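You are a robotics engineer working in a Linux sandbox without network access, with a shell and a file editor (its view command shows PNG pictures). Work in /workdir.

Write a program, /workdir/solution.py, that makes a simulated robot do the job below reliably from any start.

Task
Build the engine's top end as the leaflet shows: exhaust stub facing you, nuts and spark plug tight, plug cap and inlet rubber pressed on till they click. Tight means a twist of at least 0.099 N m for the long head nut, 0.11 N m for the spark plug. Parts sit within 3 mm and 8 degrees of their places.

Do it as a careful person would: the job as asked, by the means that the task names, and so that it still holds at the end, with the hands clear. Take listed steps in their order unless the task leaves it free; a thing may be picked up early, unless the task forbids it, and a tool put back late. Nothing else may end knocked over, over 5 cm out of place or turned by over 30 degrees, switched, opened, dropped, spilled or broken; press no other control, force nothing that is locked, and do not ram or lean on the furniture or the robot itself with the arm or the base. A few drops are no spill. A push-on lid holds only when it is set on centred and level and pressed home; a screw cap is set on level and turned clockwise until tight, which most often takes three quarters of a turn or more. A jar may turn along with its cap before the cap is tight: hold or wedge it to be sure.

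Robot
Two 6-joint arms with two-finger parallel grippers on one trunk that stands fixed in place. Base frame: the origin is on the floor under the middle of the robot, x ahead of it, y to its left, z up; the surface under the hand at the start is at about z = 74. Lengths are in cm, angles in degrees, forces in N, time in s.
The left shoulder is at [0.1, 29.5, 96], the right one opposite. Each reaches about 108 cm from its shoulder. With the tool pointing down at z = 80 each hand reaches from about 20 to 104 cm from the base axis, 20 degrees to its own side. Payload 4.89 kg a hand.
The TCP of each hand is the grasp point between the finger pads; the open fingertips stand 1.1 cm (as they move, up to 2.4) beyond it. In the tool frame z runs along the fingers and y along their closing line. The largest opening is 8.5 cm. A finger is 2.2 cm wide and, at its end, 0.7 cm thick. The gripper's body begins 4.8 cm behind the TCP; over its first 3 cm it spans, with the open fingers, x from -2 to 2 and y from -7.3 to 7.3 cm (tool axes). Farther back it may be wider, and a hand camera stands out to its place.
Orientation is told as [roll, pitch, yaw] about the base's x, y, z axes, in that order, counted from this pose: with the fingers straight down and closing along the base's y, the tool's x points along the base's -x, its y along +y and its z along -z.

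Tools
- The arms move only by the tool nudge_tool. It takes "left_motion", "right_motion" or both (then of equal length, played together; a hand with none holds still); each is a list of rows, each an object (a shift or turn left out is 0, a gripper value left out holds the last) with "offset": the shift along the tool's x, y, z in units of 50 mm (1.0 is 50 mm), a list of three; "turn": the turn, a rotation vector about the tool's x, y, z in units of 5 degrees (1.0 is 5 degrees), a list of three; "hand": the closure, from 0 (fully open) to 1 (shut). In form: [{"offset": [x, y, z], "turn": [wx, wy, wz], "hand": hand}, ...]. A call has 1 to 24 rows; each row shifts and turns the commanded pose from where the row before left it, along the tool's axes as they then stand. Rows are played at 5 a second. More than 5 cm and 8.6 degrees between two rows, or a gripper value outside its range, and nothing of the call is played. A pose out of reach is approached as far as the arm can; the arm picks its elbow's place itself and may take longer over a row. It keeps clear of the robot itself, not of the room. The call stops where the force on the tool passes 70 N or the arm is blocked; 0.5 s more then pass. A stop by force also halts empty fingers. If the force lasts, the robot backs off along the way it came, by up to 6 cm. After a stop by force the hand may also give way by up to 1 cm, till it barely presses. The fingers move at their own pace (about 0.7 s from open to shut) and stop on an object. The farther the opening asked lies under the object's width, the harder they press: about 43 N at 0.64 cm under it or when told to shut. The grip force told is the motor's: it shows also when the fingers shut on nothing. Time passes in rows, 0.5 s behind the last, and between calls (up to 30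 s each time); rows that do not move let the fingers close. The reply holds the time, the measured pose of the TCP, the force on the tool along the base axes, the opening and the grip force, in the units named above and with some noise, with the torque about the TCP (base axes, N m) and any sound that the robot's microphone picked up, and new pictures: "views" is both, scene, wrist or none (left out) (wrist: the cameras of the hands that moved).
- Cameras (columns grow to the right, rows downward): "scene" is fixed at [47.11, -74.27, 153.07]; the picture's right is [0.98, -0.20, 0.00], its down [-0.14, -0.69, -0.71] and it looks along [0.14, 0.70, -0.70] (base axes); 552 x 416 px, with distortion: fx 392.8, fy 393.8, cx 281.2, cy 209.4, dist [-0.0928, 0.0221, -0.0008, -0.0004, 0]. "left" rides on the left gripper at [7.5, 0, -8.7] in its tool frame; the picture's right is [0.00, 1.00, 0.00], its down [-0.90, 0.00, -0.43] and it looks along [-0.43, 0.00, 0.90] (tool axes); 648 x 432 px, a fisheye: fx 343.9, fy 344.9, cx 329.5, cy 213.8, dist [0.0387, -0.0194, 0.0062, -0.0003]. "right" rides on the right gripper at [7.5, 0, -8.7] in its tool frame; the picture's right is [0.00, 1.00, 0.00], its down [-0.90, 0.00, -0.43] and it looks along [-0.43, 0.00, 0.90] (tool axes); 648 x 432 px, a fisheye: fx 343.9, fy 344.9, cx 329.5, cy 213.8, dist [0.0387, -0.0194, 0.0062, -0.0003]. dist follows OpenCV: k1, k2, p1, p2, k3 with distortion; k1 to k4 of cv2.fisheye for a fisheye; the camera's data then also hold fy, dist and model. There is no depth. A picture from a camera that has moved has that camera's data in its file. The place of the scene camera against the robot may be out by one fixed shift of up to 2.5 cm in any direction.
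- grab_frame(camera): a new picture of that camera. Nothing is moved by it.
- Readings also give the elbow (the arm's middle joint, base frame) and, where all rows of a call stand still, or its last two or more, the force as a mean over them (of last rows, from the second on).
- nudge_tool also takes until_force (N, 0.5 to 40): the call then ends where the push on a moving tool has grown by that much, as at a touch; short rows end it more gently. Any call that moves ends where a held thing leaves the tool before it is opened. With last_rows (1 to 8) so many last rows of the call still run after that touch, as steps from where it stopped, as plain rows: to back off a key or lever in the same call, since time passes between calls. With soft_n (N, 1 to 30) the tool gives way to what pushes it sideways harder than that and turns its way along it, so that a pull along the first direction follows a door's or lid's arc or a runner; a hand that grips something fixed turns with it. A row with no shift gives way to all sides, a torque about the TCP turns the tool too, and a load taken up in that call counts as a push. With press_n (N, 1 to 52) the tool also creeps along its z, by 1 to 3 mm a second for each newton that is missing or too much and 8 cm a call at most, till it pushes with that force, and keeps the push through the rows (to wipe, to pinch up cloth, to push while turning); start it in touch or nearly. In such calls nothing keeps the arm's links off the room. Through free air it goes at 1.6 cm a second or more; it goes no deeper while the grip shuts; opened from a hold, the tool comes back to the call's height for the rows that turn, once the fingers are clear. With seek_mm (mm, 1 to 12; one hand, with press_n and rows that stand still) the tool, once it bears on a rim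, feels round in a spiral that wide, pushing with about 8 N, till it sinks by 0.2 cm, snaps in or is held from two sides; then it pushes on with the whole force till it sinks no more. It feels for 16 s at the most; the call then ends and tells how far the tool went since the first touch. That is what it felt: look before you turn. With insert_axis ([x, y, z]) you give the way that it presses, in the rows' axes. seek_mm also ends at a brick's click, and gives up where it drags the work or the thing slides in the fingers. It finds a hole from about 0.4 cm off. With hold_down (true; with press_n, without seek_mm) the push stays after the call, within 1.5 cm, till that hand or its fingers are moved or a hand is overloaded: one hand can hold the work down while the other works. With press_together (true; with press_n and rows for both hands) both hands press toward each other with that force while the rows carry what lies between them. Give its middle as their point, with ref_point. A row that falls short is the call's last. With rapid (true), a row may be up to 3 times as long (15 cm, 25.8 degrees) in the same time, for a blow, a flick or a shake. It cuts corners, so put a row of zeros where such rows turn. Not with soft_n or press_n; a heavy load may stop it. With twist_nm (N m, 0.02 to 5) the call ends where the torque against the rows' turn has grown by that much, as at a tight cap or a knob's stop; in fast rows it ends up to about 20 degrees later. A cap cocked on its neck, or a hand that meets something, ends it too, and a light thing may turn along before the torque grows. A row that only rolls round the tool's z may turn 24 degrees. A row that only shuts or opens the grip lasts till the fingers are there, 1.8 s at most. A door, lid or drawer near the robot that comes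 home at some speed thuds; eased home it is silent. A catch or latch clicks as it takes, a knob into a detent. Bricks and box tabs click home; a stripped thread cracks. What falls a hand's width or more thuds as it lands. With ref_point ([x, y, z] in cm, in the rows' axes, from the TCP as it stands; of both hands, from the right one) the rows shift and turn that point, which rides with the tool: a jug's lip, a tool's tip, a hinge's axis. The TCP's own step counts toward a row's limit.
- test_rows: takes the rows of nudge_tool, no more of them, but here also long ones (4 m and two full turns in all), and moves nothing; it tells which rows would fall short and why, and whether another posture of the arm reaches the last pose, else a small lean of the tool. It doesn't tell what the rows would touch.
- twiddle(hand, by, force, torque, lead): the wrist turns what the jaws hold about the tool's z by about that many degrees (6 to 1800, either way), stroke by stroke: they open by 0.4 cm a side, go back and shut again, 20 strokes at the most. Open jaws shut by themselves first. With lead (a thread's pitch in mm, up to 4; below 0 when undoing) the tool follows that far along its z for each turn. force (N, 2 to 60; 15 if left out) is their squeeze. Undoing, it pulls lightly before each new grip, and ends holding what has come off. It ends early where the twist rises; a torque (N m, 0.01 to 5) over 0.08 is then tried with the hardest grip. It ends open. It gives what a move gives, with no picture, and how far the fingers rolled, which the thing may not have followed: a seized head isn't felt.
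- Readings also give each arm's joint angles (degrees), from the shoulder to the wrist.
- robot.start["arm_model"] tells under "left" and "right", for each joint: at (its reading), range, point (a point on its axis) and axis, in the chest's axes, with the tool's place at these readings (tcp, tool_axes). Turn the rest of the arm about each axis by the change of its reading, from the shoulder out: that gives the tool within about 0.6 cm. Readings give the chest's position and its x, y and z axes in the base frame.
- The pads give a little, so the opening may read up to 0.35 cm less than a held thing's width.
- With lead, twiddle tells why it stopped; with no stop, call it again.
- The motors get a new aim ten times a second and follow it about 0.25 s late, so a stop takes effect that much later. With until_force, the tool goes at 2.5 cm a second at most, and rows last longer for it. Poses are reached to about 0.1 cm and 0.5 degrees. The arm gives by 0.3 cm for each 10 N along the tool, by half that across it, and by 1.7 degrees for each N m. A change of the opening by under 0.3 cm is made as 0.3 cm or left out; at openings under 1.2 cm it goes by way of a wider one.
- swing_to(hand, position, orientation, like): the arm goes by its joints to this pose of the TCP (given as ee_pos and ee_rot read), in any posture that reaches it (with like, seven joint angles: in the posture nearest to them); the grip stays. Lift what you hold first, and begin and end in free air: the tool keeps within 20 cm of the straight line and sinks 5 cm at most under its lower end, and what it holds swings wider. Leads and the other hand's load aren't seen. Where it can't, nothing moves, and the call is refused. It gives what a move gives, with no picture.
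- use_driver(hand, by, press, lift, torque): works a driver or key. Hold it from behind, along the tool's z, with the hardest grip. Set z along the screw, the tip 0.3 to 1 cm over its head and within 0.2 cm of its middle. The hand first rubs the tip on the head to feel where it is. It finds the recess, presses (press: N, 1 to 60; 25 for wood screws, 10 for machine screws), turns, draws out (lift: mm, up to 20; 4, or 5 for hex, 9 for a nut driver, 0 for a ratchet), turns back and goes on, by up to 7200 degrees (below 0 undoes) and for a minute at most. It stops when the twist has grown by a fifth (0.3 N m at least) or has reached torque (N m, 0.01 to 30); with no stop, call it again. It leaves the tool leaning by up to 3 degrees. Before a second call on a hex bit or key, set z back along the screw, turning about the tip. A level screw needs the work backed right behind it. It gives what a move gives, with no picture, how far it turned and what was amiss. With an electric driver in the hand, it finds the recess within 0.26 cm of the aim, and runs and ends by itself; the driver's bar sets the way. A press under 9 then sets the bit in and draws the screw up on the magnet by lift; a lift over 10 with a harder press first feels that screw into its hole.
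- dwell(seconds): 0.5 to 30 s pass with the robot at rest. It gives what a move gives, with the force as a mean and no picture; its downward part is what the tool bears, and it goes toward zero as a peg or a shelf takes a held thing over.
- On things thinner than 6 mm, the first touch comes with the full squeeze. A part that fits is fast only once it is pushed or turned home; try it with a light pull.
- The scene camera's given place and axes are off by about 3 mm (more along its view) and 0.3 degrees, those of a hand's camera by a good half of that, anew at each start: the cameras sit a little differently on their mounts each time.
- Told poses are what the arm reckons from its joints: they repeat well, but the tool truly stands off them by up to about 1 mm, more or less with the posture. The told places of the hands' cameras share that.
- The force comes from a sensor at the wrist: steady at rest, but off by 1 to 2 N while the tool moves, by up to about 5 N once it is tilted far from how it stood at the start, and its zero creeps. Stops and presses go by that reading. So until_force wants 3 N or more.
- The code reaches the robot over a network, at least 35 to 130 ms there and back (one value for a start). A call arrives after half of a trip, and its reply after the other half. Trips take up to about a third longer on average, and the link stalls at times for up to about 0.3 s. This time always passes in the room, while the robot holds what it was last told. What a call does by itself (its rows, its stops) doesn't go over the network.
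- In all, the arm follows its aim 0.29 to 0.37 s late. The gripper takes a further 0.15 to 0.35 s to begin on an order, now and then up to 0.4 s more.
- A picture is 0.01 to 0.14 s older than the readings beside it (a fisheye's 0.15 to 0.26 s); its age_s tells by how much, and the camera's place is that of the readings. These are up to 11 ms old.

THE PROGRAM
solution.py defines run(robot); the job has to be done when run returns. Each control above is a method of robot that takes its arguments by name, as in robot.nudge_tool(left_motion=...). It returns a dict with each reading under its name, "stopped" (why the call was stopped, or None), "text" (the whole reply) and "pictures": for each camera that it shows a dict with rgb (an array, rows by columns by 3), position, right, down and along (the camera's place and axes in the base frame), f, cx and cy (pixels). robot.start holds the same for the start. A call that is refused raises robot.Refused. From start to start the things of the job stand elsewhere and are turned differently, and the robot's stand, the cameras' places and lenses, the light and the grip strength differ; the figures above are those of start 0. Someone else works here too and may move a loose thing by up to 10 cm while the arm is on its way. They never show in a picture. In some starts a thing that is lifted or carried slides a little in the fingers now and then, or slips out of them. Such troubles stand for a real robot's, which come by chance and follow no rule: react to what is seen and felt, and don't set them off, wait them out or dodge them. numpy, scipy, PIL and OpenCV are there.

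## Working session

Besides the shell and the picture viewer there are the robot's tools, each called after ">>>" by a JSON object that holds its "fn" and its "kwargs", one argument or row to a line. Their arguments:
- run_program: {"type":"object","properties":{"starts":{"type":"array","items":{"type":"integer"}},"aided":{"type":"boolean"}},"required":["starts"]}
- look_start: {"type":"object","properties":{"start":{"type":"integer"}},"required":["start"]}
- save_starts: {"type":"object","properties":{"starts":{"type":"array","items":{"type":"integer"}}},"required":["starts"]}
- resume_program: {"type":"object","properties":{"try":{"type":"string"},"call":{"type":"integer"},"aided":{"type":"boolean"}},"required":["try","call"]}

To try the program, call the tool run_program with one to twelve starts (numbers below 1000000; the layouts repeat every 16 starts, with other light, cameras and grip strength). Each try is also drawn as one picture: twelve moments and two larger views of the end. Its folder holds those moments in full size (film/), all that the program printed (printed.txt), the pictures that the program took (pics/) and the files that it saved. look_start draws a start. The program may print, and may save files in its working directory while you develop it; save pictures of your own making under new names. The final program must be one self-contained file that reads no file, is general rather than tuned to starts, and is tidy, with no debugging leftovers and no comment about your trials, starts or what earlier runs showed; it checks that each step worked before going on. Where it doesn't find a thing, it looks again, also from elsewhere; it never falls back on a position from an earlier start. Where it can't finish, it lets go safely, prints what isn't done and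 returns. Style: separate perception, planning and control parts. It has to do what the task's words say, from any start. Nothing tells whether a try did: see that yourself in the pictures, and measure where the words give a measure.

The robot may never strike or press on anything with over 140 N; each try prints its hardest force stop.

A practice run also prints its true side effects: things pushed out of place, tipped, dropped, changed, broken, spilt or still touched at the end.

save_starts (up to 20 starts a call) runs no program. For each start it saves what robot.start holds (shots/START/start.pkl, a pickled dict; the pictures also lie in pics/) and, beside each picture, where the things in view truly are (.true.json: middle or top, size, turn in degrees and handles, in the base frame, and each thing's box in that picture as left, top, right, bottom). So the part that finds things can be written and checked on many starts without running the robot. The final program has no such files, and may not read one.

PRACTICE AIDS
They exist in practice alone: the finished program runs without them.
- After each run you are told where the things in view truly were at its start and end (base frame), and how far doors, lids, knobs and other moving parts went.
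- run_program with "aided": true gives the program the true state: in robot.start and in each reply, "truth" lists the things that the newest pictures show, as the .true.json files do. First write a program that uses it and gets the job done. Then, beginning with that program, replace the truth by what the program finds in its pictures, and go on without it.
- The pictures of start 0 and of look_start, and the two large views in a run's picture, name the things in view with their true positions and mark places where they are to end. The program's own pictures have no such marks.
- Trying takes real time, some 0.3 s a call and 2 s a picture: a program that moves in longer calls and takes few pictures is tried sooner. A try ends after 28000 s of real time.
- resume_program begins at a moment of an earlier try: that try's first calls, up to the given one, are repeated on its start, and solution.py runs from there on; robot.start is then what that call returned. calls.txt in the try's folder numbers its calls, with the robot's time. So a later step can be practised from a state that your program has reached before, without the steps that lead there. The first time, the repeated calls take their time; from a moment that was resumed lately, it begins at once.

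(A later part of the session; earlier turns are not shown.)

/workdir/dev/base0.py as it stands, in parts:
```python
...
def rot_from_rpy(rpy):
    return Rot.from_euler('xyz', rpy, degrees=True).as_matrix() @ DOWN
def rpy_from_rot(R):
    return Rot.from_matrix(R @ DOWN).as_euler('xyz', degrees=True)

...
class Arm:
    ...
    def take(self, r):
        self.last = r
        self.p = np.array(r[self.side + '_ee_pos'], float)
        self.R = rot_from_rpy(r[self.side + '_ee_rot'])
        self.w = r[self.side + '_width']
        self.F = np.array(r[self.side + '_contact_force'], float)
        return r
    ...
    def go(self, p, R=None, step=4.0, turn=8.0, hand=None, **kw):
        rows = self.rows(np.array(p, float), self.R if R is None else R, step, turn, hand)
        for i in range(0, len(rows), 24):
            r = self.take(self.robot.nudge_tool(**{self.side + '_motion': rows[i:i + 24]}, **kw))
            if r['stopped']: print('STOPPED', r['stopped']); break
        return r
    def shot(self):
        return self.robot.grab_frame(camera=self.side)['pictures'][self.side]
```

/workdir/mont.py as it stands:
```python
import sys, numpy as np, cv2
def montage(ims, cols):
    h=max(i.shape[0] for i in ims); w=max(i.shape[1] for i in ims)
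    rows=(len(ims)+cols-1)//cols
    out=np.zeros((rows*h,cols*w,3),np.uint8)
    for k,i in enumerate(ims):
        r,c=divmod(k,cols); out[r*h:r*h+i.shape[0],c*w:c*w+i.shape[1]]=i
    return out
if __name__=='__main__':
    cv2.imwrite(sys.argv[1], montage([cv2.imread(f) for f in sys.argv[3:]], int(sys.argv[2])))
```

View /workdir/v/a.png

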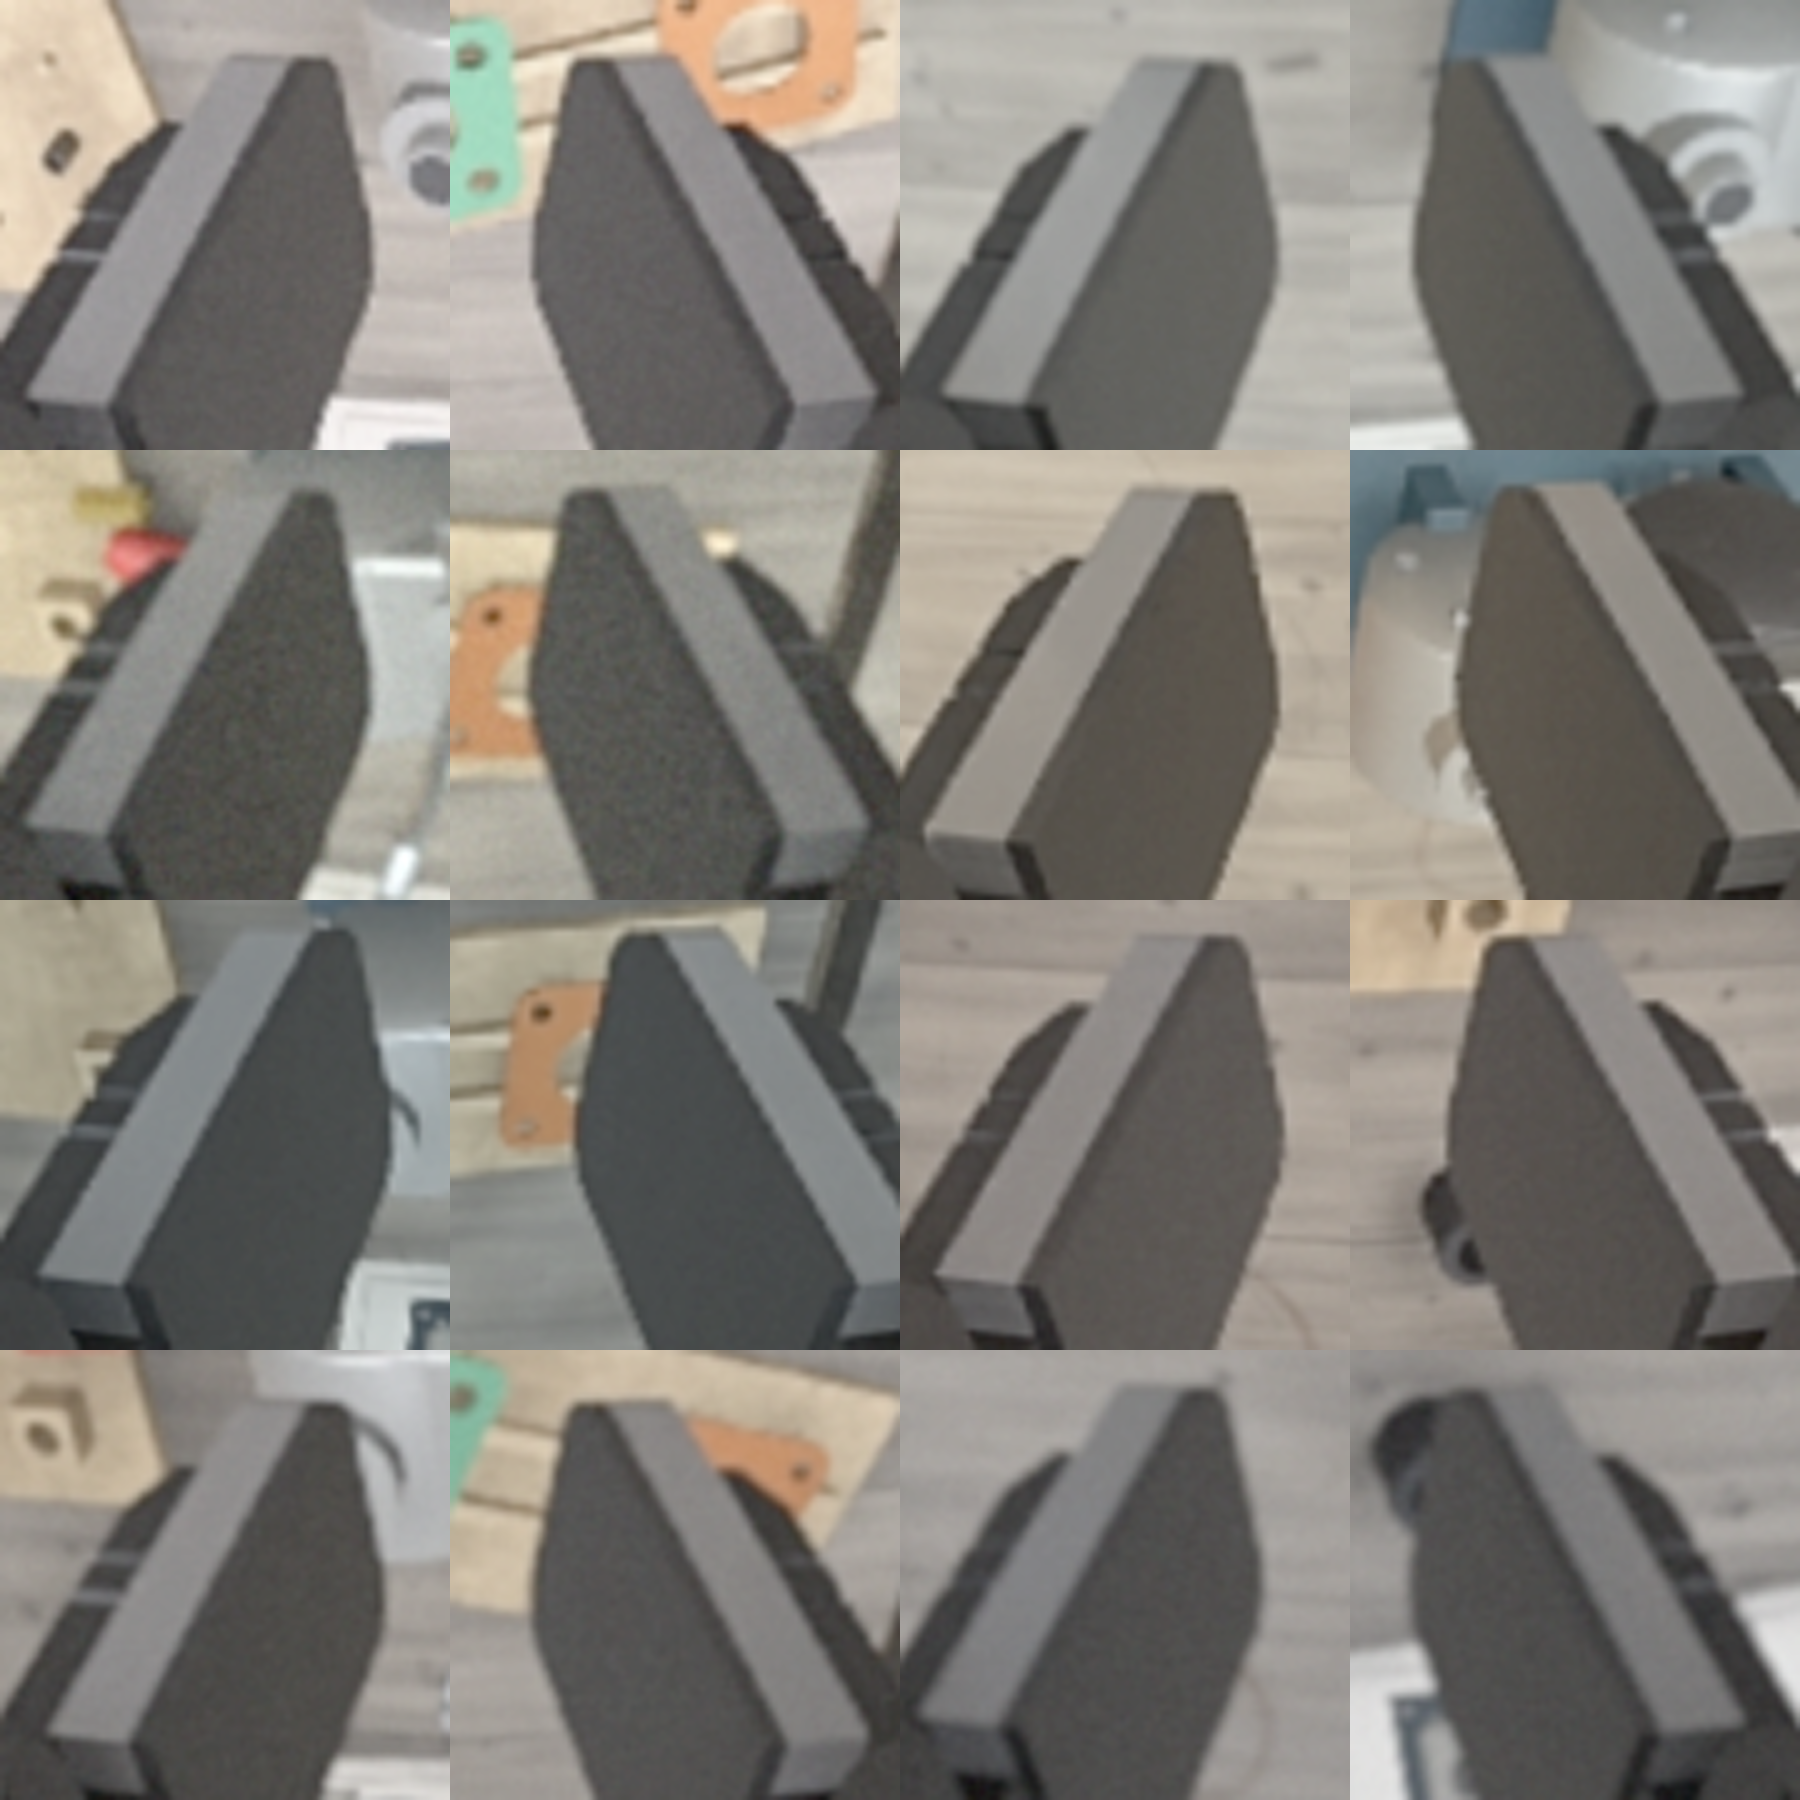

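```bash
cd /workdir; cat dev/base0.py > solution.py; cat >> solution.py <<'E'

def run(robot):
    L, Rr = Arm(robot, 'left'), Arm(robot, 'right')
    pics = {}
    def sync(r): L.take(r); Rr.take(r)
    def at(arm, name, p, rpy, **kw):
        r = arm.go(p, rot_from_rpy(rpy), **kw); sync(r)
        if 'out of reach' in r['text']: print(name, 'UNREACH')
        if name:
            sync(robot.dwell(seconds=0.5))
            pic = arm.shot(); pic['tcp'] = arm.p.copy(); pic['R'] = arm.R.copy(); pic['w'] = arm.w; pic['side'] = arm.side
            pics[name] = pic
            print(name, p, rpy, arm.p, rpy_from_rot(arm.R).round(2))
    at(Rr, None, [50, -45, 112], [0, 0, 0])
    # engine from above, 4 yaws
    at(L, None, [68, 5, 110], [0, 0, 0])
    for i, (p, yaw) in enumerate((([69, 5, 103], 0), ([72, 9, 103], -45), ([72, 9, 103], -90), ([73, 5, 103], -160), ([70, 0, 103], 60))):
        at(L, f'eng{i}', p, [0, 0, yaw])
    at(L, 'eng5', [68, -5, 103], [0, 0, 0])
    at(L, 'eng6', [58, 5, 104], [0, -30, 0])
    at(L, 'eng7', [58, 5, 95], [0, -35, 0])
    at(L, 'eng8', [58, -5, 93], [0, -20, 0])
    at(L, None, [55, 15, 100], [0, 0, 0])
    at(L, 'bar0', [54, 17, 87], [0, 0, 0])
    at(L, 'bar1', [54, 20, 87], [0, 0, -70])
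    at(L, 'bar2', [48, 15, 86], [0, -20, 15])
    at(L, None, [53, 33, 90], [0, 0, 0])
    at(L, 'head0', [54, 35, 82], [0, 0, 0])
    at(L, 'head1', [55, 35, 82], [0, 0, -44])
    at(L, 'head2', [56, 35, 82], [0, 0, -134])
    at(L, 'head3', [52, 38, 82], [0, -20, -44])
    at(L, 'cop0', [72, 37, 81], [0, 0, 0])
    at(L, 'cop1', [72, 37, 81], [0, 0, -76])
    at(L, 'grn1', [75, 26, 83], [0, 0, -76])
    at(L, 'grn0', [74, 26, 83], [0, 0, -20])
    at(L, 'grn2', [68, 29, 82], [0, -25, 0])
    at(L, None, [55, 45, 105], [0, 0, 0])
    # right
    at(Rr, 'cap0', [59, -40.5, 82], [0, 0, 0])
    at(Rr, 'cap1', [59, -40.5, 82], [0, 0, 43])
    at(Rr, 'cap2', [59, -40.5, 82], [0, 0, -47])
    at(Rr, 'cap3', [59, -40.5, 82], [0, 0, -137])
    at(Rr, 'wash0', [68, -33, 80], [0, 0, 8])
    at(Rr, 'wash1', [68, -33, 80], [0, 0, 98])
    at(Rr, 'wash2', [66, -33, 80], [0, -25, 8])
    at(Rr, 'dow0', [78, -27, 81], [0, 0, 0])
    at(Rr, 'dow1', [78, -27, 81], [0, 0, 70])
    at(Rr, 'dow2', [75, -27, 82], [0, 0, 0])
    at(Rr, 'nut0', [51, -21, 80], [0, 0, 0])
    at(Rr, 'nut1', [51, -21, 80], [0, 0, -52])
    at(Rr, 'nut2', [51, -21, 80], [0, 0, 38])
    at(Rr, None, [58, -15, 84], [0, 0, 0])
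    at(Rr, 'rub0', [61, -14, 82], [0, 0, 0])
    at(Rr, 'rub1', [61, -14, 82], [0, 0, 70])
    at(Rr, None, [55, -8, 86], [0, 0, 0])
    at(Rr, 'plug0', [58, 2, 81], [0, -10, 0])
    at(Rr, 'plug1', [56, 0, 81], [0, 0, 60])
    at(Rr, None, [54, -10, 90], [0, 0, 0])
    # gripper tests over a free spot
    at(Rr, None, [55, -55, 80], [0, 0, 0])
    for h in (0, 0.25, 0.5, 0.7, 0.8, 0.9, 1.0):
        r = robot.nudge_tool(right_motion=[dict(hand=h)]); sync(r)
        at(Rr, f'grip{h}', [55, -55, 78.5], [0, 0, 0])
        r = robot.nudge_tool(right_motion=[dict(offset=[0, 0, 0.04])] * 24, until_force=4); sync(r)
        print('hand', h, 'w', Rr.w, Rr.p, Rr.F, r['stopped'], r['time'])
        r = robot.dwell(seconds=0.5); sync(r)
        print('   ', Rr.p, Rr.F)
        at(Rr, None, [55, -55, 78.5], [0, 0, 0])
        print('   ', Rr.p, Rr.F)
    print(r['text'], list(r))
    pickle.dump(pics, open('pics.pkl', 'wb'))
E
```

```text
(no output)
```

>>> {"fn": "run_program", "kwargs": {
  "starts": [0]
}}

```text
start 0: the program ran to its end; ended at 222 s after 172 calls; force stops 2, the hardest at 99 N; side effects: none; picture: runs/004_start0/film.png
truly, at the start (base frame, cm): green base gasket middle [76.5, 23.3, 75.8], turned -76.0 degrees; copper head gasket middle [73.1, 36.9, 75.8], turned -76.0 degrees; cylinder barrel middle [54.4, 16.9, 77.4], turned -113.0 degrees; cylinder head middle [55.7, 35.2, 75.3], turned 46.0 degrees; dowel sleeve middle [78.3, -27.1, 75.7], turned 19.0 degrees; dowel sleeve middle [45.9, -21.7, 74.8], turned 155.0 degrees; head washer middle [67.4, -27.7, 75.8], turned -82.0 degrees; head washer middle [68.2, -33.2, 75.8], turned -82.0 degrees; head washer middle [69.0, -38.6, 75.8], turned -82.0 degrees; head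 washer middle [69.8, -44.1, 75.8], turned -82.0 degrees; long head nut middle [50.8, -21.2, 74.6], turned 38.0 degrees; long head nut middle [78.8, -5.7, 74.6], turned -177.0 degrees; long head nut middle [56.9, -8.5, 74.6], turned 151.0 degrees; long head nut middle [83.3, -4.0, 74.6], turned 151.0 degrees; spark plug middle [60.9, 2.5, 75.0], turned 165.0 degrees; red plug cap middle [59.4, -40.5, 75.9], turned -47.0 degrees
truly, at the end (base frame, cm): green base gasket middle [76.5, 23.3, 75.8], turned -76.0 degrees; copper head gasket middle [73.1, 36.9, 75.8], turned -76.0 degrees; cylinder barrel middle [54.4, 16.9, 77.4], turned -113.0 degrees; cylinder head middle [55.7, 35.2, 75.3], turned 46.0 degrees; dowel sleeve middle [78.3, -27.1, 75.7], turned 19.0 degrees; dowel sleeve middle [45.9, -21.7, 74.8], turned 155.0 degrees; head washer middle [67.4, -27.7, 75.8], turned -82.0 degrees; head washer middle [68.2, -33.2, 75.8], turned -82.0 degrees; head washer middle [69.0, -38.6, 75.8], turned -82.0 degrees; head washer middle [69.8, -44.1, 75.8], turned -82.0 degrees; long head nut middle [50.8, -21.2, 74.6], turned 38.0 degrees; long head nut middle [78.8, -5.7, 74.6], turned -177.0 degrees; long head nut middle [56.9, -8.5, 74.6], turned 151.0 degrees; long head nut middle [83.3, -4.0, 74.6], turned 151.0 degrees; spark plug middle [60.9, 2.5, 75.0], turned 165.0 degrees; red plug cap middle [59.4, -40.5, 75.9], turned -47.0 degrees
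line, as far along as the tool got 192.3
    [ 55.07 -55.    76.47] [ 0.6 -0.1 -0.4]
    [ 54.95 -54.96  78.44] [-0.1 -0.2 -0.3]
grip0.8 [55, -55, 78.5] [0, 0, 0] [ 54.97 -55.07  78.52] [-0.1  0.  -0.1]
hand 0.8 w 1.73 [ 55.01 -55.08  76.5 ] [ 0.1 -0.7  1.1] stopped in row 13 (right hand): the force on the tool changed by as much as was asked; the commanded pose now lies on the row's line, as far along as the tool got 201.5
    [ 55.01 -55.08  76.5 ] [ 0.2 -0.5  0.5]
    [ 54.98 -54.96  78.45] [ 0.  -0.6  0.2]
grip0.9 [55, -55, 78.5] [0, 0, 0] [ 54.99 -54.97  78.56] [-0.1  0.  -0.1]
hand 0.9 w 0.83 [ 55.   -54.98  76.48] [ 0.9 -0.6  0.7] stopped in row 13 (right hand): the force on the tool changed by as much as was asked; the commanded pose now lies on the row's line, as far along as the tool got 210.6
    [ 55.   -54.98  76.49] [ 1.  -0.5 -0.2]
    [ 54.95 -54.96  78.52] [ 0.7  0.  -0.6]
grip1.0 [55, -55, 78.5] [0, 0, 0] [ 54.96 -55.06  78.53] [-0.1  0.  -0.1]
hand 1.0 w 0.0 [ 55.01 -55.08  76.46] [ 0.2 -1.   0.3] stopped in row 12 (right hand): the force on the tool changed by as much as was asked; the commanded pose now lies on the row's line, as far along as the tool got 219.7
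    [ 55.01 -55.07  76.46] [ 0.2 -0.8  0. ]
    [ 55.01 -54.98  78.46] [ 0.9 -0.5 -0.1]
time: 220.8
left_ee_pos: [54.95, 45.02, 104.97]
left_ee_rot: [-0.1, 0.0, -0.1]
left_contact_force: [-0.1, -0.1, 0.5]
left_mean force: [0.13, -0.21, 0.4]
left_wrist_torque: [-0.02, -0.01, -0.02]
left_width: 8.53
left_grasp_force: 0.2
left_joint angles: [-19.4, -1.2, 0.0, 104.9, 103.7, 89.9, -19.6]
left_elbow: [5.38, 41.01, 138.49]
right_ee_pos: [55.01, -55.07, 76.46]
right_ee_rot: [-0.1, 0.0, -0.1]
right_contact_force: [0.2, -0.8, 0.0]
right_mean force: [0.23, -0.88, 0.34]
right_wrist_torque: [0.1, 0.04, 0.03]
right_width: 0.0
right_grasp_force: 34.2
right_joint angles: [-30.2, 26.0, 0.0, 122.8, 148.8, 90.1, -30.2]
right_elbow: [22.51, -50.8, 134.2]
chest position: [0.01, 0.0, 96.0]
chest axes: [[1.0, 0.0, 0.0], [0.0, 1.0, 0.0], [0.0, 0.0, 1.0]]
stops so far: 2, the hardest at 99 N ['stopped', 'text', 'time', 'left_ee_pos', 'left_ee_rot', 'left_contact_force', 'left_mean force', 'left_wrist_torque', 'left_width', 'left_grasp_force', 'left_joint angles', 'left_elbow', 'right_ee_pos', 'right_ee_rot', 'right_contact_force', 'right_mean force', 'right_wrist_torque', 'right_width', 'right_grasp_force', 'right_joint angles', 'right_elbow', 'chest position', 'chest axes', 'stops so far', 'pictures']
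```

```bash
cd /workdir; head -75 runs/004_start0/printed.txt | cut -c1-260; python3 - <<'E'
import sys; sys.path.insert(0,'dev')
from base0 import *
from mont import montage
P=pickle.load(open('runs/004_start0/pics.pkl','rb'))
def lab(n):
    im=np.ascontiguousarray(P[n]['rgb'][::-1,::-1,::-1]); cv2.putText(im,n,(280,20),0,0.7,(0,255,255),2); return im
N=list(P)
cv2.imwrite('v/a.png',montage([lab(n) for n in N[:12]],3))
cv2.imwrite('v/b.png',montage([lab(n) for n in N[12:24]],3))
cv2.imwrite('v/c.png',montage([lab(n) for n in N[24:39]],3))
E
```

```text
eng0 [69, 5, 103] [0, 0, 0] [ 68.91   5.06 103.02] [0.  0.  0.3]
eng1 [72, 9, 103] [0, 0, -45] [ 72.04   8.99 103.  ] [ -0.1   0.  -45.1]
eng2 [72, 9, 103] [0, 0, -90] [ 72.05   8.99 103.01] [ -0.1   0.  -90.1]
eng3 [73, 5, 103] [0, 0, -160] [ 72.99   4.99 103.01] [  -0.3    0.2 -159.9]
eng4 UNREACH
eng4 [70, 0, 103] [0, 0, 60] [ 72.17   3.59 103.  ] [ -0.4   0.2 164.6]
eng5 UNREACH
eng5 [68, -5, 103] [0, 0, 0] [ 72.18   3.49 103.  ] [ -0.4   0.2 164.6]
eng6 UNREACH
eng6 [58, 5, 104] [0, -30, 0] [ 72.05   3.5  102.99] [ -0.4   0.2 164.6]
eng7 UNREACH
eng7 [58, 5, 95] [0, -35, 0] [ 72.06   3.41 102.99] [ -0.9   0.2 164.1]
eng8 UNREACH
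eng8 [58, -5, 93] [0, -20, 0] [ 71.94   3.34 102.96] [ -0.9   0.2 164.1]
None UNREACH
bar0 UNREACH
bar0 [54, 17, 87] [0, 0, 0] [ 71.83   3.26 102.89] [-1.400e+00  1.000e-01  1.641e+02]
STOPPED stopped in row 10 (left hand): the force on the tool passed its limit at 84 N (the readings are from after the stop); the commanded pose is now the measured one
bar1 [54, 20, 87] [0, 0, -70] [64.49  8.92 96.73] [   2.4    0.5 -136.6]
STOPPED stopped in row 5 (left hand): the force on the tool passed its limit at 99 N (the readings are from after the stop); the commanded pose is now the measured one
bar2 [48, 15, 86] [0, -20, 15] [63.57  7.82 96.19] [   7.3   -1.7 -116.9]
head0 [54, 35, 82] [0, 0, 0] [54.02 35.05 82.01] [ 0.3 -0.2 -0.2]
head1 [55, 35, 82] [0, 0, -44] [54.93 34.96 82.02] [ -0.1  -0.1 -43.7]
head2 [56, 35, 82] [0, 0, -134] [56.08 34.98 82.02] [  -0.3    0.  -133.7]
head3 [52, 38, 82] [0, -20, -44] [51.96 38.05 81.99] [  0.  -20.3 -44.6]
cop0 [72, 37, 81] [0, 0, 0] [71.99 37.05 80.99] [0.1 0.  0.2]
cop1 [72, 37, 81] [0, 0, -76] [72.   37.06 81.01] [ -0.1  -0.2 -76. ]
grn1 [75, 26, 83] [0, 0, -76] [74.97 25.99 82.97] [ -0.1   0.1 -76. ]
grn0 [74, 26, 83] [0, 0, -20] [74.08 26.04 82.94] [ -0.1   0.  -20. ]
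grn2 [68, 29, 82] [0, -25, 0] [68.03 29.   82.  ] [  0.2 -25.1   0.1]
cap0 [59, -40.5, 82] [0, 0, 0] [ 58.98 -40.56  82.04] [ 0.  -0.1  0. ]
cap1 [59, -40.5, 82] [0, 0, 43] [ 59.   -40.44  81.96] [ 0.   0.  43.1]
cap2 [59, -40.5, 82] [0, 0, -47] [ 59.   -40.44  81.96] [  0.   -0.1 -46.8]
cap3 [59, -40.5, 82] [0, 0, -137] [ 59.01 -40.45  81.95] [  -0.2    0.2 -137.4]
wash0 [68, -33, 80] [0, 0, 8] [ 67.96 -33.05  80.03] [-0.1  0.5  7.9]
wash1 [68, -33, 80] [0, 0, 98] [ 68.03 -32.98  80.06] [-0.2  0.2 98. ]
wash2 [66, -33, 80] [0, -25, 8] [ 65.96 -33.04  79.98] [  0.3 -25.    7.9]
dow0 [78, -27, 81] [0, 0, 0] [ 78.01 -26.92  81.02] [-0.1  0.   0.1]
dow1 [78, -27, 81] [0, 0, 70] [ 78.04 -27.03  81.02] [-0.1  0.  70. ]
dow2 [75, -27, 82] [0, 0, 0] [ 75.   -27.04  82.01] [0.  0.3 0.1]
nut0 [51, -21, 80] [0, 0, 0] [ 50.99 -20.96  79.84] [-0.  -0.2  0.1]
nut1 [51, -21, 80] [0, 0, -52] [ 50.98 -20.96  79.96] [  0.   -0.2 -52.3]
nut2 [51, -21, 80] [0, 0, 38] [ 50.96 -20.95  79.96] [ 0.  -0.2 38.1]
rub0 [61, -14, 82] [0, 0, 0] [ 61.   -14.01  81.96] [ 0.  -0.1 -0.3]
rub1 [61, -14, 82] [0, 0, 70] [ 61.   -14.    81.97] [-0.  -0.1 70.1]
plug0 [58, 2, 81] [0, -10, 0] [58.    2.01 81.04] [  0.2 -10.    0.2]
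plug1 [56, 0, 81] [0, 0, 60] [ 5.602e+01 -2.000e-02  8.095e+01] [-0.3  0.3 60.1]
grip0 [55, -55, 78.5] [0, 0, 0] [ 55.04 -54.98  78.54] [-0.1  0.  -0.1]
hand 0 w 8.53 [ 55.03 -54.98  75.14] [ 1.1 -0.6  0.5] stopped in row 20 (right hand): the force on the tool changed by as much as was asked; the commanded pose now lies on the row's line, as far along as the tool got 164.0
    [ 55.03 -54.98  75.14] [ 0.7 -0.5  0.5]
    [ 54.98 -54.95  78.48] [-0.1 -0.6  0.1]
grip0.25 [55, -55, 78.5] [0, 0, 0] [ 54.96 -55.08  78.51] [ 0.4 -0.1 -0.1]
hand 0.25 w 6.44 [ 55.   -55.08  75.89] [ 0.7 -0.6  0.9] stopped in row 16 (right hand): the force on the tool changed by as much as was asked; the commanded pose now lies on the row's line, as far along as the tool got 173.7
    [ 55.   -55.09  75.89] [ 0.3 -0.5  0.6]
    [ 54.98 -54.95  78.43] [ 0.6 -0.7 -0.4]
grip0.5 [55, -55, 78.5] [0, 0, 0] [ 54.98 -54.98  78.52] [-0.1  0.  -0.1]
hand 0.5 w 4.25 [ 55.03 -55.    76.3 ] [ 1.3 -0.2  0.3] stopped in row 14 (right hand): the force on the tool changed by as much as was asked; the commanded pose now lies on the row's line, as far along as the tool got 183.0
    [ 55.03 -55.    76.3 ] [ 1.2 -0.2  0.2]
    [ 54.91 -54.95  78.47] [ 0.2  0.1 -0.9]
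grip0.7 [55, -55, 78.5] [0, 0, 0] [ 55.03 -54.98  78.47] [-0.1  0.  -0.1]
hand 0.7 w 2.52 [ 55.07 -55.    76.46] [ 0.4 -0.3  0.6] stopped in row 13 (right hand): the force on the tool changed by as much as was asked; the commanded pose now lies on the row's line, as far along as the tool got 192.3
    [ 55.07 -55.    76.47] [ 0.6 -0.1 -0.4]
    [ 54.95 -54.96  78.44] [-0.1 -0.2 -0.3]
grip0.8 [55, -55, 78.5] [0, 0, 0] [ 54.97 -55.07  78.52] [-0.1  0.  -0.1]
hand 0.8 w 1.73 [ 55.01 -55.08  76.5 ] [ 0.1 -0.7  1.1] stopped in row 13 (right hand): the force on the tool changed by as much as was asked; the commanded pose now lies on the row's line, as far along as the tool got 201.5
    [ 55.01 -55.08  76.5 ] [ 0.2 -0.5  0.5]
    [ 54.98 -54.96  78.45] [ 0.  -0.6  0.2]
grip0.9 [55, -55, 78.5] [0, 0, 0] [ 54.99 -54.97  78.56] [-0.1  0.  -0.1]
hand 0.9 w 0.83 [ 55.   -54.98  76.48] [ 0.9 -0.6  0.7] stopped in row 13 (right hand): the force on the tool changed by as much as was asked; the commanded pose now lies on the row's line, as far along as the tool got 210.6
    [ 55.   -54.98  76.49] [ 1.  -0.5 -0.2]
    [ 54.95 -54.96  78.52] [ 0.7  0.  -0.6]
grip1.0 [55, -55, 78.5] [0, 0, 0] [ 54.96 -55.06  78.53] [-0.1  0.  -0.1]
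hand 1.0 w 0.0 [ 55.01 -55.08  76.46] [ 0.2 -1.   0.3] stopped in row 12 (right hand): the force on the tool changed by as much as was asked; the commanded pose now lies on the row's line, as far along as the tool got 219.7
    [ 55.01 -55.07  76.46] [ 0.2 -0.8  0. ]
    [ 55.01 -54.98  78.46] [ 0.9 -0.5 -0.1]
```

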